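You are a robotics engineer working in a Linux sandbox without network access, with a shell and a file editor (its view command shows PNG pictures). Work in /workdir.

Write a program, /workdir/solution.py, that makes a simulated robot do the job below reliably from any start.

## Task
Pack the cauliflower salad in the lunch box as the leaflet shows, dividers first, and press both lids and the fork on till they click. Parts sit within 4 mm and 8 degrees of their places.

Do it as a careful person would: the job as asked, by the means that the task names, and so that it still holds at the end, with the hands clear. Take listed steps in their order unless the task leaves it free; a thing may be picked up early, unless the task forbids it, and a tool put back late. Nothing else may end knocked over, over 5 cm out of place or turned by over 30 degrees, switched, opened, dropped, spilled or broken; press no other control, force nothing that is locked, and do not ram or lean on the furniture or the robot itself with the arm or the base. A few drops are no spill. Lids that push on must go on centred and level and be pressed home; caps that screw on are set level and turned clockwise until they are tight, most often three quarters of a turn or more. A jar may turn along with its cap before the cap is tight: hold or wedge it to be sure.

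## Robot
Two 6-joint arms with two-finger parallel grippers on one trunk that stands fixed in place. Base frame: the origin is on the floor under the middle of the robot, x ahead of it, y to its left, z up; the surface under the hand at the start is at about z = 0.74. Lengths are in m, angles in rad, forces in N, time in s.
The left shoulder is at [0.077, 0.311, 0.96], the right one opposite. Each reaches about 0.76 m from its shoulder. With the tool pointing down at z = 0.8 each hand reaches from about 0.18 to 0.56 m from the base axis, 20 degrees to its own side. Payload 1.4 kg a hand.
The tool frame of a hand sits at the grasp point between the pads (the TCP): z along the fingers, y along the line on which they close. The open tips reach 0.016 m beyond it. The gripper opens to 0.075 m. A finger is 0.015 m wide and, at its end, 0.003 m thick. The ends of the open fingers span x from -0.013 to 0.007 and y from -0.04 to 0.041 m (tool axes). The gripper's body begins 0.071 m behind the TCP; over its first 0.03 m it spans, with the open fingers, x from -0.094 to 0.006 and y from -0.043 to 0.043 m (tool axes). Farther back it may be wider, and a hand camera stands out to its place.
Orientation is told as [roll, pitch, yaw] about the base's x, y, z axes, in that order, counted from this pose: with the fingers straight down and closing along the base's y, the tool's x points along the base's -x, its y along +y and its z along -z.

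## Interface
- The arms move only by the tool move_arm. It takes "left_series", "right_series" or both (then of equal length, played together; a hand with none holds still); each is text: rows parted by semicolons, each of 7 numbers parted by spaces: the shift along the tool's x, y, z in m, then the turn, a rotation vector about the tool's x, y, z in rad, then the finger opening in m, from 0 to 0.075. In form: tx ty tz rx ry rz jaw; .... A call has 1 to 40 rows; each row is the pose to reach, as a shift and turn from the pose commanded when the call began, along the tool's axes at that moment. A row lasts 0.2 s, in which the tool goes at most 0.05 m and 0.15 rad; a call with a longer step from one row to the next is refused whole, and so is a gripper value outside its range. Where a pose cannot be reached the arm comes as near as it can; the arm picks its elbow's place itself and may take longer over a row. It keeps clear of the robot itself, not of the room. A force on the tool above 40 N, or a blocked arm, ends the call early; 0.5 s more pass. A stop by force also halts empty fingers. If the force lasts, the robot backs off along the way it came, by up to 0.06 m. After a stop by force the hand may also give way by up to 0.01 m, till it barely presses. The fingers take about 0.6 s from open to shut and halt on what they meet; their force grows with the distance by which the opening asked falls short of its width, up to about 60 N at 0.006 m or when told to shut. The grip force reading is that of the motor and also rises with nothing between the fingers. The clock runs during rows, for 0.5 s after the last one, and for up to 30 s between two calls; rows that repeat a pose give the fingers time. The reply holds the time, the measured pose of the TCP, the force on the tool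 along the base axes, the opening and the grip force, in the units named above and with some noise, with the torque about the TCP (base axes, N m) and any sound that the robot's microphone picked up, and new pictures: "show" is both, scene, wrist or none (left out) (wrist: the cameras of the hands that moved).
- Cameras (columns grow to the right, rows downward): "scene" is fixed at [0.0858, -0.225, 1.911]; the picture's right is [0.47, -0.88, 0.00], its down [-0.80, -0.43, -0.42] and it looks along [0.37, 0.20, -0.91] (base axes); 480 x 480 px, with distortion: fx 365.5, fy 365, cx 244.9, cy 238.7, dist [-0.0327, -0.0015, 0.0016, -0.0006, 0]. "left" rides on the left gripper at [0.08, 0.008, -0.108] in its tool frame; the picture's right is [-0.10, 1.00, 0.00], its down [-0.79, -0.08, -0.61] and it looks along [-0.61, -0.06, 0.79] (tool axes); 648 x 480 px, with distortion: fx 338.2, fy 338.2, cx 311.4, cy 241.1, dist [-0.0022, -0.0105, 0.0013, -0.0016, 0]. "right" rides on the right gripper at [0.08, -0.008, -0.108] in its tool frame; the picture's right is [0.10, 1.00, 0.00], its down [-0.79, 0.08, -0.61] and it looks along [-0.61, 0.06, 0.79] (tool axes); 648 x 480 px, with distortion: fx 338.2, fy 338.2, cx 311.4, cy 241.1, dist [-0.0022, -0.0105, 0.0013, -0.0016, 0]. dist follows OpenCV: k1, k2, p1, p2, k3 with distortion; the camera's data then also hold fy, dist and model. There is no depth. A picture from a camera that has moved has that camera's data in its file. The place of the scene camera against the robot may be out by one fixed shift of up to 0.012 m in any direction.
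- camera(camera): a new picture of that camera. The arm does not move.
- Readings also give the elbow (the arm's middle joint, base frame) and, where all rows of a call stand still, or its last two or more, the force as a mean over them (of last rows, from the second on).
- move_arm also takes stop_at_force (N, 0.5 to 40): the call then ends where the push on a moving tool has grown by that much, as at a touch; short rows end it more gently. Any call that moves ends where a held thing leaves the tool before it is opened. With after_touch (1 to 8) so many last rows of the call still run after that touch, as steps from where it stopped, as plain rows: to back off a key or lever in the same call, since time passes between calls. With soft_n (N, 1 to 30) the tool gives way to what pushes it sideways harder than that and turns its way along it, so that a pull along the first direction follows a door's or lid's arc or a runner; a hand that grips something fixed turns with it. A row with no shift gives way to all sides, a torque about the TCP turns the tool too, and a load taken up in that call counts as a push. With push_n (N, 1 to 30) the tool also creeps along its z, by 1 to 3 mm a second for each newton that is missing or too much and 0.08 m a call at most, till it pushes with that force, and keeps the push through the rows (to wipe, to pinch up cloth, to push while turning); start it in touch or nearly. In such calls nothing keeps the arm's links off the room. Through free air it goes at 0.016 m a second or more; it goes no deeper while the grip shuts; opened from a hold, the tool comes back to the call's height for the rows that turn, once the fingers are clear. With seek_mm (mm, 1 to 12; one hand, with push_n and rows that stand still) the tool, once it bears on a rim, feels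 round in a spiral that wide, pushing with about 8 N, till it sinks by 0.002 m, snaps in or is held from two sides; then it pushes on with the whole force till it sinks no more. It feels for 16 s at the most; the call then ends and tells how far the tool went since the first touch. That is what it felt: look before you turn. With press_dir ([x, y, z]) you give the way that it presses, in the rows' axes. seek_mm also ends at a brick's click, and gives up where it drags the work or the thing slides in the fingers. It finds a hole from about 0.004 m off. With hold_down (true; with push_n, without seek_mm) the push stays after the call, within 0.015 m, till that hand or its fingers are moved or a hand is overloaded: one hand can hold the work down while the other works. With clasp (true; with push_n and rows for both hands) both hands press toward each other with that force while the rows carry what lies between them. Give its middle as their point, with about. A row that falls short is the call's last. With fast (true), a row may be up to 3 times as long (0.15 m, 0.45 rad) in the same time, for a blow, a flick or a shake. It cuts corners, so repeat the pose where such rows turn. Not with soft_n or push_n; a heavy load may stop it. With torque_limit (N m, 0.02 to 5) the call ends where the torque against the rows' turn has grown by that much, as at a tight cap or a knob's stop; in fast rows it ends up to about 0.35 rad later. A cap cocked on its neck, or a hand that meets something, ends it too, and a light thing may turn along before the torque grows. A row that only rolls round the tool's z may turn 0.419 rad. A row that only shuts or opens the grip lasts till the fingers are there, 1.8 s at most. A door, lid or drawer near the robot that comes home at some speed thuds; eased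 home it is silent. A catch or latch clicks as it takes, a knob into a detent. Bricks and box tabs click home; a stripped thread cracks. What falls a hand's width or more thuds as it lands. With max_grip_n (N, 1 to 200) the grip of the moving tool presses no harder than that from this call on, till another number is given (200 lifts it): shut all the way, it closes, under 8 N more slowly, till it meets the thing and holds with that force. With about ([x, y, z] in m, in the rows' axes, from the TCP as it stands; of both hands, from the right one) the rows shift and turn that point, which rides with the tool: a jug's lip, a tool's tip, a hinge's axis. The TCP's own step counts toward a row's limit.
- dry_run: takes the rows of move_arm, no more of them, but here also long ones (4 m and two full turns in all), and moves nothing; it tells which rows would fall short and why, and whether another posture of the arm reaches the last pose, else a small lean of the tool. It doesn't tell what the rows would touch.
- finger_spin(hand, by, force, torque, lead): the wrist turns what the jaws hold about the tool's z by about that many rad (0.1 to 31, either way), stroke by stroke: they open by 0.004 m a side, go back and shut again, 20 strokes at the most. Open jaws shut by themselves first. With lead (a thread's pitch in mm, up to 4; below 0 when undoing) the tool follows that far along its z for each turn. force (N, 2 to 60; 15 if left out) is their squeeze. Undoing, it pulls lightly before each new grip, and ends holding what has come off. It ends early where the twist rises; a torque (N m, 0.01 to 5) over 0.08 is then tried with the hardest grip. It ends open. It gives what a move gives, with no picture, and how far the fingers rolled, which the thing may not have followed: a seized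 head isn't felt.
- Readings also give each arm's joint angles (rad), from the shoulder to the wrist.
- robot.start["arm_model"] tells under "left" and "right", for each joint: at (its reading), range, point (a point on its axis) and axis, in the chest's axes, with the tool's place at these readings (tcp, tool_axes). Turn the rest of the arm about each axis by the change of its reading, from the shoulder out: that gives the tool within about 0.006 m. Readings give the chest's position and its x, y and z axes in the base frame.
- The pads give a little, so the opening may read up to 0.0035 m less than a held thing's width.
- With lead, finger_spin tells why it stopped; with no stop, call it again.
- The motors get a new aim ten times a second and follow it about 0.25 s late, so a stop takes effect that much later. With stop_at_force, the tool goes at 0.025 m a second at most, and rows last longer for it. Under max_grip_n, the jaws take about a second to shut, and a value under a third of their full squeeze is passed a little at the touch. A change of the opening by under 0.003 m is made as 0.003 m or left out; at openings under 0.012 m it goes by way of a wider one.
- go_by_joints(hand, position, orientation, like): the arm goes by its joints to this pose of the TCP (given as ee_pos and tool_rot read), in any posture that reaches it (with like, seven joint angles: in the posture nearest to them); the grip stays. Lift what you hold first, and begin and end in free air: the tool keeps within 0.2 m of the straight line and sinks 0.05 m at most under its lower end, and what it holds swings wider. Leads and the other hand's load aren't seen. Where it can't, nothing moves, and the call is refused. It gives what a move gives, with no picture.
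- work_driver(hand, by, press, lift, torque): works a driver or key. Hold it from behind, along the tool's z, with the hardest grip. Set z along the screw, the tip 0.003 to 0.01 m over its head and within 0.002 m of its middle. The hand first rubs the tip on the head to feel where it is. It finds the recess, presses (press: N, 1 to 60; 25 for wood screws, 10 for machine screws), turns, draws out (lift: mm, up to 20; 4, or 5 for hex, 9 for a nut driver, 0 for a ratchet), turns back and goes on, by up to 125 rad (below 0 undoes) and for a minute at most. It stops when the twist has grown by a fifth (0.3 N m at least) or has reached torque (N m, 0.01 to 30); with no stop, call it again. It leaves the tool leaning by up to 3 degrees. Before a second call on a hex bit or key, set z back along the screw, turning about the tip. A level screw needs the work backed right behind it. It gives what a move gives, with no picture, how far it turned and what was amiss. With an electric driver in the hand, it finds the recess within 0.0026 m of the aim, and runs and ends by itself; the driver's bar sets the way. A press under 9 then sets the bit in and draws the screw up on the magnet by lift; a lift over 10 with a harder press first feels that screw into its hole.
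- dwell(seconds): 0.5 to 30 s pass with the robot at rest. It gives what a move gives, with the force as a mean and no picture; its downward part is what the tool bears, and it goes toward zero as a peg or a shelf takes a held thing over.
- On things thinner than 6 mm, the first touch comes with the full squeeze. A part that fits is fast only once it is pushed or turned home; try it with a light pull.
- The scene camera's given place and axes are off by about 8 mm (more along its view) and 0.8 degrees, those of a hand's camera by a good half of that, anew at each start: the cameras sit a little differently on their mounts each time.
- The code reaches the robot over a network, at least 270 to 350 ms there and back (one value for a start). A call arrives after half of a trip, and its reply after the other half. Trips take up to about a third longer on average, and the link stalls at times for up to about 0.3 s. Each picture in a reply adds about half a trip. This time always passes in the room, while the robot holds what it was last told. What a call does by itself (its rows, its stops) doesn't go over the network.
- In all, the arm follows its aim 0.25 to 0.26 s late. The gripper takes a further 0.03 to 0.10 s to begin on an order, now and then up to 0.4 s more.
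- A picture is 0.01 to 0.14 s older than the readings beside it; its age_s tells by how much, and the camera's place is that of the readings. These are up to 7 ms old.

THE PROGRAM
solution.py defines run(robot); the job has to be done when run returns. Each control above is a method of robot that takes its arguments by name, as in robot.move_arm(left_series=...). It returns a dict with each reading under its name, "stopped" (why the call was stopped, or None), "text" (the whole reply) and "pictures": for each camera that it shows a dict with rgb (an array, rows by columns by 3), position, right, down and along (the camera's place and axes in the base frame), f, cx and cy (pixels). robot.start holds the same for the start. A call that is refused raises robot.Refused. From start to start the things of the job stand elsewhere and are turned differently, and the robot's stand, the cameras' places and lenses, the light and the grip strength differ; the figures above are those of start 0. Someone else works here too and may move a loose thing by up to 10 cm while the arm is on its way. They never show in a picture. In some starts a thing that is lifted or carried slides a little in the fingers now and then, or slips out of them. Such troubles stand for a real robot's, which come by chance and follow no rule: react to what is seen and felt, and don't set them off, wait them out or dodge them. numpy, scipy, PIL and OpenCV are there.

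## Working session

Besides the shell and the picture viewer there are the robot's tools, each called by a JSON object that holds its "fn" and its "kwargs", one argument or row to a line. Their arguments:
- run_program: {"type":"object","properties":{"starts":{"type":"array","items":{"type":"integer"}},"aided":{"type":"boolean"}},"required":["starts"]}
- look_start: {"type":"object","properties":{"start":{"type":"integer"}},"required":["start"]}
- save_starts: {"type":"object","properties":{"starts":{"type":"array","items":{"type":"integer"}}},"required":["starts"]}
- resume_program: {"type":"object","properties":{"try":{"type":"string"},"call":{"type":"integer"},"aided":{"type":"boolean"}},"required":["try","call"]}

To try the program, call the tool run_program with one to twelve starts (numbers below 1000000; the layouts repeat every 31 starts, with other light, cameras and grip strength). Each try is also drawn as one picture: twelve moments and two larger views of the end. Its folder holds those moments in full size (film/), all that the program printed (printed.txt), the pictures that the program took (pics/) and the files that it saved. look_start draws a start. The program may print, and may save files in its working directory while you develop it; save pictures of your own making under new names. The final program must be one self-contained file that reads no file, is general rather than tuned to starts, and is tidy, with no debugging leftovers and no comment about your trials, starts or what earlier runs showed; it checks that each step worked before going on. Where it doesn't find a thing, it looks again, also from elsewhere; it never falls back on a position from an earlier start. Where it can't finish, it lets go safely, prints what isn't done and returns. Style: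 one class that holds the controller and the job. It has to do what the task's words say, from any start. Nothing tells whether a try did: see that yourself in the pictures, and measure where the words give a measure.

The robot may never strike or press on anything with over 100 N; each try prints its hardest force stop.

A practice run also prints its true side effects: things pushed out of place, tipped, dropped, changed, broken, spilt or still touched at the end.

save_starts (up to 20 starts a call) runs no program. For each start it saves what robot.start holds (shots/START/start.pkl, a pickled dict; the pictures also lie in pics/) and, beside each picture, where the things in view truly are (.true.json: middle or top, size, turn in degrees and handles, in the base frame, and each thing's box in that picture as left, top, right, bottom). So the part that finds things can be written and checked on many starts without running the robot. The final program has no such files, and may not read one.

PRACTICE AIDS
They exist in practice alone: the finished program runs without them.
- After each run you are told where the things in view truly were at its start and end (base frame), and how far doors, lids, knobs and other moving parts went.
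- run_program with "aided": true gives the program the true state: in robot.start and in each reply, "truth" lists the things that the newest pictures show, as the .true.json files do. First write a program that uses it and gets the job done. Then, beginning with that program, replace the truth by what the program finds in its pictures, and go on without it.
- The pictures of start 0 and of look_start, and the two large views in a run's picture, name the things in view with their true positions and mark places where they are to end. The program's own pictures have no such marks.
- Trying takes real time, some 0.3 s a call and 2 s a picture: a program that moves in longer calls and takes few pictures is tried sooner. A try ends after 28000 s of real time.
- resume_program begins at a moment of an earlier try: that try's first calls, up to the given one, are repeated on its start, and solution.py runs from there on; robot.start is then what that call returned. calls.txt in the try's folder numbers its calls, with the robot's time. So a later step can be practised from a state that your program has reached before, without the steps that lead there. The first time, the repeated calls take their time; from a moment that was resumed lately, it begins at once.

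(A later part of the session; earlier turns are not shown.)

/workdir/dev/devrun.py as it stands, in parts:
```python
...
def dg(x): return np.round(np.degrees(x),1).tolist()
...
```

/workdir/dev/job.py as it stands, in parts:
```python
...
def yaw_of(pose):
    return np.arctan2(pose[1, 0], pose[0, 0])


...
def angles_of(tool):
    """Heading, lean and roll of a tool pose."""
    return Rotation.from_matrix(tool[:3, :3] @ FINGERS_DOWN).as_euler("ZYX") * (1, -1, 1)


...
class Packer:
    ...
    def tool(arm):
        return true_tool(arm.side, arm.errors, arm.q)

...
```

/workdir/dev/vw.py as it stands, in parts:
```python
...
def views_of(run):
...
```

{"fn": "run_program", "kwargs": {
  "starts": [40,41,42,33],
  "aided": true
}}

```text
start 40: the program ran to its end; ended at 1995 s after 834 calls; force stops 0; side effects: none; picture: runs/034_start40/film.png
truly, at the start (base frame, m): lunch box middle [0.444, -0.075, 0.765], turned -92.0 degrees; divider middle [0.322, -0.309, 0.767], turned -87.0 degrees; divider middle [0.366, -0.307, 0.767], turned -87.0 degrees; raw floret middle [0.282, 0.125, 0.757], turned 12.0 degrees; raw floret middle [0.495, 0.426, 0.757], turned -126.0 degrees; raw floret middle [0.601, 0.427, 0.757], turned 18.0 degrees; raw floret middle [0.453, 0.175, 0.765], turned 165.0 degrees; raw floret middle [0.3, 0.354, 0.757], turned 115.0 degrees; raw floret middle [0.573, 0.268, 0.765], turned -30.0 degrees; cucumber chunk middle [0.539, 0.179, 0.76], turned -47.0 degrees; cucumber chunk middle [0.607, 0.177, 0.76], turned -102.0 degrees; cucumber chunk middle [0.491, 0.097, 0.752], turned 21.0 degrees; sweet corn cup middle [0.294, -0.032, 0.759], turned -121.0 degrees; dressing pot middle [0.353, 0.096, 0.758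], turned -63.0 degrees; dressing pot lid middle [0.31, 0.217, 0.746], turned 87.0 degrees; lunch box lid middle [0.498, -0.461, 0.754], turned -89.0 degrees
truly, at the end (base frame, m): lunch box middle [0.446, -0.071, 0.765], turned -93.0 degrees; divider middle [0.444, -0.116, 0.766], turned 177.0 degrees; divider middle [0.447, -0.06, 0.766], turned 177.0 degrees; raw floret middle [0.498, -0.035, 0.761], turned 26.0 degrees; raw floret middle [0.45, 0.018, 0.761], turned 141.0 degrees; raw floret middle [0.447, -0.033, 0.761], turned -75.0 degrees; raw floret middle [0.5, 0.016, 0.761], turned -4.0 degrees; raw floret middle [0.396, -0.03, 0.761], turned -38.0 degrees; raw floret middle [0.4, 0.019, 0.761], turned 163.0 degrees; cucumber chunk middle [0.394, -0.083, 0.756], turned -109.0 degrees; cucumber chunk middle [0.446, -0.089, 0.756], turned -29.0 degrees; cucumber chunk middle [0.494, -0.089, 0.756], turned -131.0 degrees; sweet corn cup middle [0.404, -0.15, 0.763], turned -35.0 degrees; dressing pot lid middle [0.482, -0.154, 0.778], turned -66.0 degrees; lunch box lid middle [0.446, -0.071, 0.797], turned -93.0 degrees; picnic fork middle [0.446, -0.076, 0.812], turned -93.0 degrees
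nch box lid
690   covered
690   confirm lunch bo 1 sc0.93 seen0.71 d [0.1, -0.5, 0.5] est[0.2, -0.5, 0.5] t0 TRUE[0.0, 0.0, 2.5] t0
699   down [-0.3, -0.1, 2.3] [-0.7, 0.1, -0.2] att [-3.0, 11.0, 0.0] F [4.0, 2.0, 7.0]
   ! 703 move_arm ['heard: snap']
705   pressed 13 True
705 DONE lunch box lid
705 PICK fork [ 0.271 -0.247] right cost1.9 direct
707   confirm fork 1 sc0.00 seen0.41 d [0.0, 0.0, 0.0] 
707   PICK FAILED w 74.7
707 STUDY fork [ 0.271 -0.247]
713   studied [0.07, 0.36] 
713 PICK fork [ 0.277 -0.251] right cost2.4 direct
713   PICK FAILED w 74.7
713 PICK fork [ 0.277 -0.251] right cost3.4 direct
713   PICK FAILED w 74.7
713 PICK fork [ 0.277 -0.251] right cost4.4 direct
713   PICK FAILED w 74.7
713 PICK fork [ 0.277 -0.251] right cost4.7 [ 0.32 -0.16]
715   confirm fork 1 sc0.42 seen0.96 d [0.1, -2.3, -0.0] 
726   down [-1.3, -0.1, 0.6] [-0.5, 0.4, -0.1] att [90.0, 0.0, -0.0] F [0.0, -1.0, 3.0]
730   grip sc0.20 seen0.23 w 13.3 d [1.5, 0.0, -0.0] [0.0, -0.0, 0.0] 
739   down [-1.5, 0.2, 6.5] [-0.2, 0.4, 0.1] att [90.0, -1.0, 0.0] F [-2.0, -1.0, 11.0]
740   PUT FAILED
742   grip sc0.12 seen0.21 w 13.3 d [1.0, -0.0, -0.0] [0.0, 0.0, 0.0] 
749   down [0.5, 0.7, 6.7] [-0.1, -0.3, 0.1] att [90.0, -1.0, 0.0] F [-1.0, -2.0, 8.0]
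750   PUT FAILED
750   PUT FAILED
752   grip sc0.15 seen0.22 w 13.3 d [1.2, -0.0, -0.1] [0.0, 0.0, -0.0] 
758   down [-0.7, -1.3, 3.2] [-0.6, -0.1, 0.1] att [90.0, -1.0, 0.0] F [-1.0, -3.0, 5.0]
760 STUDY fork [0.279 0.   ]
767   admit [('fork', 0.28), ('fork', 0.23)] []
767 SURVEY
786   admit [('fork', 0.9), ('fork', 0.26), ('fork', 0.15), ('fork', 0.2)] [('fork', '')]
786   missing [] unsure []
786   studied [0.11, 0.0] 
786 PICK fork [ 0.28 -0.08] right cost0.6 direct
788   confirm fork 1 sc1.00 seen0.40 d [-2.3, -0.5, -0.1] 
796   down [0.4, 1.1, 0.2] [-0.3, -0.2, 0.2] att [90.0, 15.0, -0.0] F [0.0, -1.0, 3.0]
800   grip sc1.00 seen0.36 w 12.9 d [-0.4, 0.2, 1.6] [0.0, -0.1, 0.0] 
811   down [0.3, -0.7, 0.6] [0.2, -0.2, -0.2] att [87.0, 15.0, 0.0] F [1.0, 1.0, 2.0]
811   let go est[0.2, -0.7, 1.4] t0 F [1.0, 1.0, 2.0]
813 INSPECT 1
819   confirm fork 3 sc0.82 seen0.78 d [0.8, 0.5, 0.2] est[0.6, 0.5, 0.2] t1
819 PRESS fork
822   confirm fork 1 sc0.92 seen0.72 d [0.1, 0.1, 0.6] est[0.6, 0.6, 0.8] t1
828   down [-1.1, -0.5, 3.6] [-0.7, -0.2, -0.8] att [87.0, 20.0, 0.0] F [3.0, 2.0, 7.0]
   ! 831 move_arm ['heard: snap']
833   pressed 10 True
833 DONE fork
The lunch box is packed and shut, with the fork on it.
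834 END 1140 76

start 41: the program ran to its end; ended at 1727 s after 735 calls; force stops 0; side effects: none; picture: runs/034_start41/film.png
truly, at the start (base frame, m): lunch box middle [0.49, -0.019, 0.765], turned -93.0 degrees; divider middle [0.354, -0.301, 0.767], turned -67.0 degrees; divider middle [0.395, -0.284, 0.767], turned -67.0 degrees; raw floret middle [0.389, 0.271, 0.757], turned 76.0 degrees; raw floret middle [0.416, 0.228, 0.755], turned -13.0 degrees; raw floret middle [0.624, 0.383, 0.765], turned 4.0 degrees; raw floret middle [0.472, 0.307, 0.765], turned 51.0 degrees; raw floret middle [0.548, 0.307, 0.765], turned 98.0 degrees; raw floret middle [0.62, 0.473, 0.757], turned 87.0 degrees; cucumber chunk middle [0.544, 0.456, 0.752], turned 53.0 degrees; cucumber chunk middle [0.563, 0.206, 0.76], turned 75.0 degrees; cucumber chunk middle [0.344, 0.091, 0.752], turned 21.0 degrees; sweet corn cup middle [0.355, 0.175, 0.759], turned -83.0 degrees; dressing pot middle [0.323, 0.271, 0.758], turned 10.0 degrees; dressing pot lid middle [0.377, 0.397, 0.746], turned 102.0 degrees; lunch box lid middle [0.587, -0.412, 0.754], turned -92.0 degrees
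truly, at the end (base frame, m): lunch box middle [0.49, -0.018, 0.765], turned -94.0 degrees; divider middle [0.487, -0.064, 0.766], turned -4.0 degrees; divider middle [0.491, -0.007, 0.766], turned -4.0 degrees; raw floret middle [0.542, 0.017, 0.761], turned 13.0 degrees; raw floret middle [0.548, 0.066, 0.761], turned -82.0 degrees; raw floret middle [0.496, 0.072, 0.761], turned -74.0 degrees; raw floret middle [0.445, 0.072, 0.761], turned -45.0 degrees; raw floret middle [0.443, 0.023, 0.761], turned 35.0 degrees; raw floret middle [0.493, 0.021, 0.761], turned -23.0 degrees; cucumber chunk middle [0.489, -0.036, 0.756], turned -129.0 degrees; cucumber chunk middle [0.439, -0.032, 0.756], turned 27.0 degrees; cucumber chunk middle [0.538, -0.039, 0.756], turned 106.0 degrees; sweet corn cup middle [0.446, -0.096, 0.763], turned -41.0 degrees; dressing pot middle [0.525, -0.102, 0.762], turned 96.0 degrees; dressing pot lid middle [0.525, -0.102, 0.778], turned 23.0 degrees; lunch box lid middle [0.49, -0.018, 0.797], turned -94.0 degrees
, 1.9, 0.3] t0
630   confirm floret 3 sc0.96 seen0.97 d [-0.3, -0.1, -0.0] est[-1.8, 0.0, -0.1] t0 TRUE[-1.4, -0.0, 0.3] t0
630   confirm floret 3 sc0.90 seen0.92 d [-0.2, 0.0, -0.1] est[1.2, -0.6, -0.2] t0 TRUE[1.4, -0.3, 0.3] t0
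630   confirm floret 3 sc0.94 seen0.86 d [-0.3, -0.1, -0.3] est[0.0, -2.2, -0.4] t0 TRUE[0.3, -1.3, 0.3] t0
630   confirm floret 3 sc0.91 seen0.91 d [-0.2, 0.2, -0.1] est[0.6, -1.4, -0.1] t0 TRUE[1.5, -0.7, 0.3] t0
630 DONE floret
630 INSPECT 3
637   confirm cucumber 3 sc0.85 seen0.92 d [0.2, 0.0, -0.1] est[0.4, -0.7, 0.0] t1 TRUE[1.1, 0.2, -0.0] t0
637   confirm cucumber 3 sc0.84 seen0.71 d [-0.1, 0.0, 0.0] est[-2.3, -0.8, -0.2] t1 TRUE[-1.7, -0.6, -0.0] t0
637   confirm cucumber 3 sc0.88 seen0.85 d [0.0, 0.1, -0.1] est[0.8, 0.3, 0.0] t0 TRUE[1.0, 0.9, -0.0] t0
637 DONE cucumber chunk
637 PICK lunch box lid [ 0.588 -0.413] right cost0.1 direct
639   confirm lunch bo 1 sc0.96 seen0.74 d [0.8, -1.0, -0.6] e[1.5, -1.6, -0.7] t0/0
645   down [-1.0, 0.3, -1.0] [-0.1, 0.1, 0.3] att [-1.0, 22.0, -0.0] F [1.0, -0.0, 3.0]
649   grip sc0.96 seen0.54 w 59.7 d [1.2, -0.1, 0.1] [0.1, 0.4, 0.2] e[0.4, -0.4, -1.4] t1/1
657   box sh0.40 seen0.16 d [-0.2, 0.3, 0.2] -0.3 z 0.4 e [1.2, 0.0]
662   down [-0.9, 0.3, -0.3] [-0.6, -0.2, -0.1] att [-3.0, 22.0, -0.0] F [0.0, -0.0, 3.0]
662   let go est[-0.9, 0.1, 0.7] t0 F [0.0, -0.0, 3.0]
664 PRESS lunch box lid
667   covered
667   confirm lunch bo 1 sc0.91 seen0.74 d [-0.6, 0.0, 0.0] est[-0.6, 0.0, 0.0] t0 TRUE[0.0, 0.0, 2.5] t0
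675   down [-0.8, -0.7, 3.2] [0.7, -0.4, 0.3] att [-4.0, 23.0, 0.0] F [7.0, 5.0, 2.0]
   ! 682 move_arm ['heard: snap']
684   pressed 22 True
684 DONE lunch box lid
684 PICK fork [ 0.33  -0.026] right cost2.4 direct
686   confirm fork 1 sc1.00 seen0.42 d [-2.4, -1.0, -0.1] 
694   down [-0.5, -0.1, -0.5] [-0.6, 0.6, 0.6] att [90.0, 30.0, -0.0] F [0.0, -1.0, 3.0]
698   grip sc0.83 seen0.53 w 13.3 d [-0.6, 0.5, 1.0] [0.0, -0.5, 0.2] 
711   down [-0.6, -0.4, 0.2] [-0.0, -0.1, 0.1] att [87.0, 29.0, -0.0] F [3.0, 1.0, 5.0]
711   let go est[-0.5, -0.5, 1.2] t0 F [3.0, 1.0, 5.0]
713 INSPECT 1
719   confirm fork 3 sc0.77 seen0.83 d [0.2, 0.3, 0.8] est[0.1, 0.4, 0.8] t1
719 PRESS fork
722   confirm fork 1 sc1.00 seen0.55 d [0.1, 1.6, 0.4] est[-0.0, 2.0, 1.1] t1
728   down [-0.1, 0.1, 2.3] [-0.4, -0.2, -0.4] att [86.0, 29.0, -0.0] F [-3.0, -2.0, 4.0]
   ! 732 move_arm ['heard: snap']
734   pressed 13 True
734 DONE fork
The lunch box is packed and shut, with the fork on it.
735 END 991 48

start 42: the program ran to its end; ended at 1091 s after 446 calls; force stops 0; side effects: none; picture: runs/034_start42/film.png
truly, at the start (base frame, m): lunch box middle [0.386, 0.027, 0.765], turned -94.0 degrees; divider middle [0.248, -0.19, 0.767], turned -103.0 degrees; divider middle [0.291, -0.2, 0.767], turned -103.0 degrees; raw floret middle [0.372, 0.433, 0.765], turned -90.0 degrees; raw floret middle [0.393, 0.524, 0.757], turned -62.0 degrees; raw floret middle [0.471, 0.532, 0.757], turned -43.0 degrees; raw floret middle [0.45, 0.344, 0.765], turned 65.0 degrees; raw floret middle [0.361, 0.205, 0.757], turned 174.0 degrees; raw floret middle [0.455, 0.19, 0.757], turned -79.0 degrees; cucumber chunk middle [0.274, 0.33, 0.752], turned 4.0 degrees; cucumber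 chunk middle [0.442, 0.262, 0.76], turned 106.0 degrees; cucumber chunk middle [0.558, 0.281, 0.76], turned -119.0 degrees; sweet corn cup middle [0.278, 0.227, 0.759], turned -90.0 degrees; dressing pot middle [0.251, 0.159, 0.758], turned 106.0 degrees; dressing pot lid middle [0.284, 0.416, 0.746], turned -128.0 degrees; lunch box lid middle [0.448, -0.364, 0.754], turned -91.0 degrees
truly, at the end (base frame, m): lunch box middle [0.386, 0.027, 0.765], turned -94.0 degrees; divider middle [0.383, -0.018, 0.766], turned 176.0 degrees; divider middle [0.387, 0.038, 0.766], turned 176.0 degrees; raw floret middle [0.341, 0.072, 0.761], turned -140.0 degrees; raw floret middle [0.394, 0.115, 0.761], turned -155.0 degrees; raw floret middle [0.389, 0.065, 0.761], turned -77.0 degrees; raw floret middle [0.342, 0.12, 0.761], turned -59.0 degrees; raw floret middle [0.443, 0.112, 0.761], turned -70.0 degrees; cucumber chunk middle [0.433, 0.006, 0.756], turned 10.0 degrees; cucumber chunk middle [0.567, 0.281, 0.759], turned -117.0 degrees; sweet corn cup middle [0.278, 0.227, 0.759], turned -90.0 degrees; dressing pot middle [0.251, 0.159, 0.758], turned 106.0 degrees; dressing pot lid middle [0.284, 0.416, 0.746], turned -128.0 degrees; lunch box lid middle [0.448, -0.364, 0.754], turned -91.0 degrees; picnic fork middle [0.226, 0.009, 0.746], turned 97.0 degrees; thin pole middle [0.298, -0.655, 0.796], turned -90.0 degrees
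, -0.0] F [-3.0, -0.0, 4.0]
390   PICK FAILED w 44.0
390 STUDY cucumber chunk [0.557 0.279]
396   studied [0.01, 0.0, 0.37, 0.0, 0.0, 0.0, 0.0, 0.0, 0.0, 0.0, 0.0] e[0.3, 0.4, -1.6] t26/24
396 PICK cucumber chunk [0.274 0.329] left cost1.1 direct
398   confirm cucumber 1 sc0.98 seen1.00 d [0.6, 2.0, 0.8] e[0.3, 1.1, 0.3] t0/0
409   down [-0.7, -0.1, -0.4] [0.2, 0.1, 0.2] att [75.0, 15.0, 0.0] F [-0.0, -1.0, 3.0]
414   grip sc0.77 seen0.72 w 40.8 d [0.7, -0.0, 0.9] [-0.0, 0.1, 0.0] e[-0.3, -0.2, 0.5] t10/10
425   down [0.7, -0.7, 0.5] [-0.2, 0.0, -0.5] att [-91.0, 15.0, -11.0] F [-0.0, -0.0, 2.0]
426   let go est[2.5, -0.6, 5.5] t11 F [-1.0, 1.0, 2.0]
429   confirm cucumber 1 sc0.77 seen0.76 d [1.8, -1.2, 0.6] est[1.9, -1.0, 0.6] t0 TRUE[2.2, -1.4, -0.0] t0
429 PICK cucumber chunk [0.562 0.282] left cost8.6 [0.35 0.2 ]
431   confirm cucumber 1 sc0.00 seen0.96 d [-1.2, -1.2, -0.8] e[0.3, 0.4, -1.6] t26/24
431   PICK FAILED w 52.8
431 STUDY cucumber chunk [0.562 0.282]
437   studied [0.05, 0.52, 0.02, 0.32, 0.01, 0.01, 0.0, 0.01, 0.0, 0.0, 0.01, 0.05] e[2.2, -0.9, -2.9] t26/24
437 PICK cucumber chunk [0.564 0.28 ] left cost10.6 [0.35 0.2 ]
439   confirm cucumber 1 sc0.00 seen0.91 d [-1.6, -0.4, -0.3] e[2.2, -0.9, -2.9] t26/24
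439   PICK FAILED w 52.8
439 STUDY cucumber chunk [0.564 0.28 ]
445   studied [0.05, 0.48, 0.01, 0.22, 0.04, 0.0, 0.0, 0.0, 0.0, 0.0, 0.01, 0.03] e[4.1, -2.1, -4.6] t27/24
445 NO PLAN cucumber chunk [0.566 0.279 0.744] 27.1
445 NO PLAN cucumber chunk [0.566 0.279 0.744] 27.1
445 NO PLAN cucumber chunk [0.566 0.279 0.744] 27.1
445 NO PLAN cucumber chunk [0.566 0.279 0.744] 27.1
445 NO PLAN cucumber chunk [0.566 0.279 0.744] 27.1
445 NO PLAN cucumber chunk [0.566 0.279 0.744] 27.1
445 NO PLAN cucumber chunk [0.566 0.279 0.744] 27.1
445 NO PLAN cucumber chunk [0.566 0.279 0.744] 27.1
445 NO PLAN cucumber chunk [0.566 0.279 0.744] 27.1
445 NO PLAN cucumber chunk [0.566 0.279 0.744] 27.1
445 NO PLAN cucumber chunk [0.566 0.279 0.744] 27.1
445 NO PLAN cucumber chunk [0.566 0.279 0.744] 27.1
445 NO PLAN cucumber chunk [0.566 0.279 0.744] 27.1
445 NO PLAN cucumber chunk [0.566 0.279 0.744] 27.1
445 NO PLAN cucumber chunk [0.566 0.279 0.744] 27.1
445 NO PLAN cucumber chunk [0.566 0.279 0.744] 27.1
445 NO PLAN cucumber chunk [0.566 0.279 0.744] 27.1
445 NO PLAN cucumber chunk [0.566 0.279 0.744] 27.1
Stopped: a cucumber chunk is not in its place
Not done: cucumber chunk, corn cup, dressing pot, dressing pot lid, lunch box lid, fork
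446 END 642 54

start 33: the program ran to its end; ended at 1964 s after 859 calls; force stops 0; side effects: none; picture: runs/034_start33/film.png
truly, at the start (base frame, m): lunch box middle [0.503, 0.022, 0.765], turned -90.0 degrees; divider middle [0.366, -0.209, 0.767], turned -99.0 degrees; divider middle [0.41, -0.216, 0.767], turned -99.0 degrees; raw floret middle [0.598, 0.518, 0.757], turned -85.0 degrees; raw floret middle [0.665, 0.514, 0.757], turned -67.0 degrees; raw floret middle [0.366, 0.405, 0.757], turned 89.0 degrees; raw floret middle [0.414, 0.418, 0.756], turned -88.0 degrees; raw floret middle [0.527, 0.529, 0.757], turned 65.0 degrees; raw floret middle [0.348, 0.321, 0.757], turned -36.0 degrees; cucumber chunk middle [0.51, 0.376, 0.76], turned -107.0 degrees; cucumber chunk middle [0.623, 0.422, 0.76], turned 90.0 degrees; cucumber chunk middle [0.66, 0.312, 0.76], turned -109.0 degrees; sweet corn cup middle [0.384, 0.246, 0.759], turned -85.0 degrees; dressing pot middle [0.365, 0.131, 0.758], turned -88.0 degrees; dressing pot lid middle [0.386, 0.52, 0.746], turned -176.0 degrees; lunch box lid middle [0.574, -0.437, 0.754], turned -103.0 degrees
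truly, at the end (base frame, m): lunch box middle [0.508, 0.022, 0.765], turned -90.0 degrees; divider middle [0.509, -0.024, 0.766], turned -180.0 degrees; divider middle [0.508, 0.033, 0.766], turned -180.0 degrees; raw floret middle [0.457, 0.062, 0.761], turned 127.0 degrees; raw floret middle [0.508, 0.063, 0.761], turned -156.0 degrees; raw floret middle [0.456, 0.112, 0.761], turned -2.0 degrees; raw floret middle [0.561, 0.065, 0.761], turned 159.0 degrees; raw floret middle [0.507, 0.112, 0.761], turned -42.0 degrees; raw floret middle [0.559, 0.113, 0.761], turned -126.0 degrees; cucumber chunk middle [0.458, 0.003, 0.756], turned 79.0 degrees; cucumber chunk middle [0.507, 0.006, 0.756], turned -75.0 degrees; cucumber chunk middle [0.558, 0.007, 0.756], turned 132.0 degrees; sweet corn cup middle [0.47, -0.059, 0.763], turned -144.0 degrees; dressing pot lid middle [0.548, -0.059, 0.778], turned 77.0 degrees; lunch box lid middle [0.508, 0.022, 0.797], turned -90.0 degrees; picnic fork middle [0.508, 0.017, 0.812], turned -90.0 degrees
t 3 sc0.92 seen0.96 d [-0.1, 0.1, -0.1] est[-0.7, -0.1, -0.2] t0 TRUE[0.4, 0.5, 0.3] t0
755   confirm floret 3 sc0.90 seen0.90 d [0.1, 0.1, -0.1] est[-0.3, 0.1, -0.1] t0 TRUE[-0.6, -0.0, 0.3] t0
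755   confirm floret 3 sc0.93 seen1.00 d [-0.0, 0.1, -0.1] est[-0.8, -0.4, -0.2] t0 TRUE[-0.6, -0.2, 0.3] t0
755   confirm floret 3 sc0.92 seen0.90 d [-0.0, -0.0, -0.0] est[-0.3, 0.8, -0.0] t0 TRUE[0.2, -0.0, 0.3] t0
755   confirm floret 3 sc0.94 seen0.96 d [0.1, -0.0, 0.1] est[1.5, 2.8, 0.4] t0 TRUE[2.2, 2.5, 0.3] t0
755 DONE floret
755 INSPECT 3
761   confirm cucumber 3 sc0.84 seen0.86 d [0.1, -0.1, -0.1] est[0.8, -1.9, 0.3] t1 TRUE[0.9, -2.7, -0.0] t0
761   confirm cucumber 3 sc0.87 seen0.84 d [0.2, -0.1, -0.2] est[-1.6, 0.3, -0.1] t0 TRUE[-1.0, 0.1, -0.0] t0
761   confirm cucumber 3 sc0.81 seen0.86 d [0.2, -0.0, -0.1] est[-0.7, 0.1, 0.2] t1 TRUE[-1.1, -0.8, -0.0] t0
761 DONE cucumber chunk
761 PICK lunch box lid [ 0.574 -0.436] right cost0.5 direct
764   confirm lunch bo 1 sc0.94 seen0.74 d [0.5, -2.0, 0.5] e[0.5, -1.3, -0.7] t0/0
771   down [-0.7, 0.1, -1.2] [-0.4, 0.0, 0.1] att [-14.0, 30.0, -0.0] F [-9.0, 3.0, 1.0]
775   grip sc0.86 seen0.53 w 59.8 d [-0.2, 0.3, -0.2] [-0.1, 0.1, 0.2] e[1.4, 1.9, -1.4] t1/1
787   down [0.3, -0.1, -1.4] [-0.1, -0.2, 0.1] att [0.0, 29.0, -0.0] F [4.0, 4.0, 6.0]
787   let go est[0.3, -0.2, -0.4] t0 F [4.0, 4.0, 6.0]
789 PRESS lunch box lid
793   covered
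793   confirm lunch bo 1 sc0.96 seen0.73 d [1.2, -0.1, 0.8] est[1.2, -0.1, 0.8] t0 TRUE[0.0, 0.0, 2.5] t0
802   down [-1.8, 0.9, 2.1] [0.9, 0.2, -0.1] att [0.0, 29.0, 0.0] F [0.0, -0.0, 6.0]
   ! 807 move_arm ['heard: snap']
809   pressed 16 True
809 DONE lunch box lid
809 PICK fork [0.351 0.012] left cost1.5 direct
811   confirm fork 1 sc0.88 seen0.95 d [-0.9, -0.4, -0.2] 
818   down [0.9, -1.2, 1.0] [0.4, -0.2, 0.0] att [-78.0, 22.0, 0.0] F [-0.0, 0.0, 3.0]
822   grip sc0.40 seen0.40 w 13.1 d [-0.8, -0.2, 0.1] [-0.0, 0.7, -0.1] 
834   down [0.1, -1.1, 0.8] [-0.6, -0.2, -0.1] att [-90.0, 23.0, 0.0] F [2.0, -1.0, 4.0]
834   let go est[0.1, -1.3, 2.5] t0 F [2.0, -1.0, 4.0]
836 INSPECT 1
842   confirm fork 3 sc0.75 seen0.90 d [0.5, 0.2, 1.1] est[0.4, 0.2, 1.1] t1
842 PRESS fork
845   confirm fork 1 sc0.82 seen0.71 d [-0.1, -3.8, 0.2] est[0.3, -3.6, 1.3] t1
850   down [-0.3, 0.4, 2.1] [-1.9, 0.3, 0.4] att [-90.0, 37.0, 0.0] F [2.0, -1.0, 3.0]
   ! 856 move_arm ['heard: snap']
858   pressed 19 True
858 DONE fork
The lunch box is packed and shut, with the fork on it.
859 END 1152 58
```

```bash
cd /workdir/runs; sed -n '/DONE floret/,/396 PICK/p' 034_start42/printed.txt | cut -c1-200; echo; grep -c "" 034_start*/printed.txt; grep -H "HELD\|FAILED\|  ! .*stopped\|out of reach" 034_start*/printed.txt | cut -c1-170; head -5 034_start40/printed.txt | cut -c1-250; grep -n "admit\|missing" 034_start40/printed.txt | cut -c1-250
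```

```text
347 DONE floret
347 PICK cucumber chunk [0.441 0.261] left cost1.2 direct
349   confirm cucumber 1 sc0.93 seen1.00 d [-0.3, 2.1, 0.2] e[-0.8, 1.3, -0.2] t0/0
355   down [0.9, 0.3, 0.3] [0.5, 0.8, 0.3] att [0.0, 19.0, -0.0] F [-1.0, -0.0, 3.0]
359   grip sc0.75 seen0.69 w 40.0 d [-0.0, -0.1, 0.4] [-0.0, 0.2, 0.0] e[0.2, 0.5, 0.2] t10/11
366   down [0.9, -1.5, 0.8] [1.2, -0.2, -0.1] att [-98.0, 17.0, 11.0] F [-0.0, -0.0, 2.0]
367   let go est[-3.0, -0.1, 5.3] t10 F [-0.0, 0.0, 1.0]
370   confirm cucumber 1 sc0.79 seen0.75 d [-2.8, 0.0, 0.7] est[-2.8, -0.2, 0.7] t0 TRUE[-2.5, -0.1, -0.0] t0
370 INSPECT 1
376   confirm cucumber 3 sc0.81 seen0.95 d [0.5, -0.8, -0.8] est[-2.4, -0.8, -0.1] t1 TRUE[-2.5, -0.2, -0.0] t0
376 PICK cucumber chunk [0.559 0.281] left cost7.4 [ 0.25 -0.1 ]
378   confirm cucumber 1 sc0.96 seen0.90 d [-2.2, -1.9, 0.1] e[-0.8, -2.0, -2.2] t0/0
388   down [7.5, -0.5, 8.3] [-0.1, -3.1, -0.4] att [-30.0, 52.0, -0.0] F [-3.0, -0.0, 4.0]
390   PICK FAILED w 44.0
390 STUDY cucumber chunk [0.557 0.279]
396   studied [0.01, 0.0, 0.37, 0.0, 0.0, 0.0, 0.0, 0.0, 0.0, 0.0, 0.0] e[0.3, 0.4, -1.6] t26/24
396 PICK cucumber chunk [0.274 0.329] left cost1.1 direct

034_start33/printed.txt:223
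034_start40/printed.txt:222
034_start41/printed.txt:191
034_start42/printed.txt:128
034_start33/printed.txt:580   PICK FAILED w 51.8
034_start40/printed.txt:707   PICK FAILED w 74.7
034_start40/printed.txt:713   PICK FAILED w 74.7
034_start40/printed.txt:713   PICK FAILED w 74.7
034_start40/printed.txt:713   PICK FAILED w 74.7
034_start40/printed.txt:740   PUT FAILED
034_start40/printed.txt:750   PUT FAILED
034_start40/printed.txt:750   PUT FAILED
034_start42/printed.txt:390   PICK FAILED w 44.0
034_start42/printed.txt:431   PICK FAILED w 52.8
034_start42/printed.txt:439   PICK FAILED w 52.8
55 SURVEY
74   admit [('floret', 0.35), ('floret', 0.51), ('floret', 0.44)] []
94   missing [] unsure ['floret', 'cucumber chunk']
94 PICK divider [ 0.367 -0.309] right cost0.0 direct
96   confirm divider 1 sc0.97 seen1.00 d [-0.7, -0.5, -0.1] e[0.2, -2.5, 0.0] t0/0
2:74   admit [('floret', 0.35), ('floret', 0.51), ('floret', 0.44)] []
3:94   missing [] unsure ['floret', 'cucumber chunk']
202:767   admit [('fork', 0.28), ('fork', 0.23)] []
204:786   admit [('fork', 0.9), ('fork', 0.26), ('fork', 0.15), ('fork', 0.2)] [('fork', '')]
205:786   missing [] unsure []
```

```bash
cd /workdir/dev && OMP_NUM_THREADS=1 python - <<'E'
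from vw import *
for v in views_of('034_start42'):
    if 365<v.n<400: print(v.n,v.side,v.tool[:3,3].round(3),dg(angles_of(v.tool)))
for v in views_of('034_start40'):
    if 700<v.n<790: print(v.n,v.side,v.tool[:3,3].round(3),dg(angles_of(v.tool)),[(P[:3,3].round(3),dg(yaw_of(P))) for n,P,_,_ in v.things if n=='fork'])
E
```

```text
370 left [0.423 0.011 0.848] [-97.7, 15.5, 10.2]
372 left [0.425 0.011 0.859] [-72.7, 8.9, -0.4]
374 left [0.408 0.013 0.884] [-26.8, 8.1, 0.1]
376 left [ 0.412 -0.006  0.886] [19.0, 8.6, 0.1]
378 left [0.549 0.288 0.839] [-29.1, 51.6, -0.0]
392 left [0.503 0.313 0.838] [-37.0, 43.2, 0.2]
394 left [0.481 0.293 0.867] [-14.1, 34.7, 0.2]
396 left [0.449 0.207 0.867] [31.7, 42.8, 0.7]
398 left [0.272 0.325 0.843] [75.0, 15.0, -0.7]
707 right [ 0.273 -0.196  0.833] [90.9, 15.1, -0.9] [(array([ 0.271, -0.247,  0.738]), -89.5)]
709 right [ 0.265 -0.245  0.84 ] [-43.1, 9.6, 0.9] [(array([ 0.271, -0.247,  0.738]), -89.5)]
711 right [ 0.266 -0.253  0.832] [14.3, 8.0, 0.0] [(array([ 0.271, -0.247,  0.738]), -89.5)]
713 right [ 0.263 -0.279  0.827] [70.4, 25.6, 1.3] [(array([ 0.271, -0.247,  0.738]), -89.5)]
715 right [ 0.275 -0.309  0.828] [89.9, -0.0, 0.8] [(array([ 0.277, -0.251,  0.74 ]), 89.8)]
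730 right [ 0.318 -0.217  0.833] [90.1, -0.4, 0.0] [(array([ 0.318, -0.16 ,  0.811]), 90.1)]
742 right [ 0.321 -0.218  0.831] [89.7, -0.5, -0.3] [(array([ 0.321, -0.161,  0.809]), 89.7)]
752 right [ 0.277 -0.059  0.832] [90.1, -0.6, 0.1] [(array([ 0.277, -0.002,  0.81 ]), 90.1)]
763 left [0.279 0.047 0.824] [-88.4, 34.6, 0.3] [(array([0.279, 0.   , 0.74 ]), 90.0)]
765 left [0.273 0.005 0.839] [-42.0, 8.9, -0.0] [(array([0.279, 0.   , 0.74 ]), 90.0)]
767 left [ 0.269 -0.003  0.835] [14.8, 8.4, 0.2] [(array([0.279, 0.   , 0.74 ]), 90.0)]
769 left [0.293 0.049 0.899] [-34.2, 9.7, -0.5] []
771 left [0.484 0.139 0.887] [-7.9, 17.5, -0.0] []
773 left [0.505 0.363 0.894] [7.9, 9.1, -0.0] []
775 left [0.305 0.404 0.896] [9.0, 9.8, -0.1] []
777 left [0.306 0.204 0.893] [-7.7, 8.5, -0.1] []
780 right [ 0.465 -0.416  0.896] [-14.6, 8.5, 0.4] []
782 right [ 0.298 -0.367  0.899] [-14.5, 9.7, 0.1] []
784 right [ 0.278 -0.148  0.892] [23.5, 8.0, -0.2] []
786 right [ 0.428 -0.12   0.894] [14.6, 8.6, -0.1] []
788 right [ 0.28  -0.027  0.836] [90.9, 15.4, -0.6] [(array([ 0.28, -0.08,  0.74]), -89.4)]
```

```bash
cd /workdir/dev && cat s49.py | head -20; OMP_NUM_THREADS=1 python s49.py 034_start42 378 392 394 396 && cp a.png b.png; OMP_NUM_THREADS=1 python lagdata.py 034_start42 left 376 391 | tail -15; OMP_NUM_THREADS=1 python s49.py 034_start40 707 709 711 715 730 765
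```

```text
from vw import *
run=sys.argv[1];ns=[int(a) for a in sys.argv[2:]]
ims=[]
V=views_of(run)
for i,v in enumerate(V):
    if v.n not in ns: continue
    view=build(v);im=np.clip(view.image*1.0,0,255).astype(np.uint8).copy()
    nxt=V[min(i+1,len(V)-1)]
    for k,P,pl,h in v.things:
        if k in('floret','cucumber chunk') and not h: continue
        for piece in KIND[k].parts:
            if in_view(view,P[:3,3]) or h: dots(im,view,outline(view,apply(P,piece.corners),.004)[0],(255,0,0) if h else (0,0,255))
    dots(im,view,outline(view,apply(v.box,BOX_SHELL.corners),.008)[0],(255,255,0))
    ims.append(im)
sheet(ims,2)
ck437.pkl [[-9, -36, -19, -21, -20, -18], [9, 30, 11, 20, 17, 15]]
 377 q  0.52  0.42 -0.19 | dq   777  -351  1055 -1446  -577  1413 | lag   -9   25  -20  -24    4   -8 | F [-5.  0.  2.]
 379 q  0.52  0.41 -0.19 | dq    -1     1    -4    -4    -0    -1 | lag   -8   24  -16  -20    4   -7 | F [-6.  0.  2.]
 380 q  0.52  0.47 -0.26 | dq    -3     0    57   -64    11     9 | lag   -5   22   18  -26   15   15 | F [1. 1. 3.]
 381 q  0.59  0.48 -0.32 | dq    -2    69     6   -61     4     0 | lag   -3   26    7  -13    9   11 | F [0. 1. 3.]
 382 q  0.63  0.48 -0.35 | dq    -0    41     0   -30    -9    10 | lag   -3   27    7  -26  -18   11 | F [-1.  0.  3.]
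 383 q  0.64  0.48 -0.39 | dq     0    10     0   -39   -24   -20 | lag   -3   29    6  -27  -16  -14 | F [-1.  0.  3.]
 384 q  0.64  0.48 -0.39 | dq     1    -0     1    -1    -1    13 | lag   -4   22    6  -19  -12   10 | F [-0. -0.  2.]
 385 q  0.67  0.48 -0.43 | dq    -1    30    -1   -38    -0    -5 | lag   -3   30    7  -21  -12  -18 | F [-2.  0.  4.]
 386 q  0.67  0.48 -0.42 | dq    -0    -0     0     2    -1    -1 | lag   -3   22    6   29  -11  -10 | F [-2. -0.  2.]
 387 q  0.70  0.48 -0.49 | dq    -1    28    -0   -62    -2     1 | lag   -2   34    7   10   -8  -11 | F [-2.  0.  4.]
 388 q  0.70  0.48 -0.48 | dq     1     0     0     2     4    -2 | lag   -3   33    7   55   25  -19 | F [-3. -0.  4.]
 389 q  0.70  0.48 -0.49 | dq    -0     0    -0    -1     1    -0 | lag   -3   33    7   56   23  -19 | F [-3.  0.  4.]
 390 q  0.50  0.44 -0.25 | dq    -5  -200   -37   234     5    -7 | lag   -3  -36  -19   19   12   -8 | F [ 0.  1. -4.]
 391 q  0.44  0.42  0.11 | dq    79   -53   -21   363   -45   248 | lag    7  -34  -16   16  -15   12 | F [ 1. -0. -4.]
```

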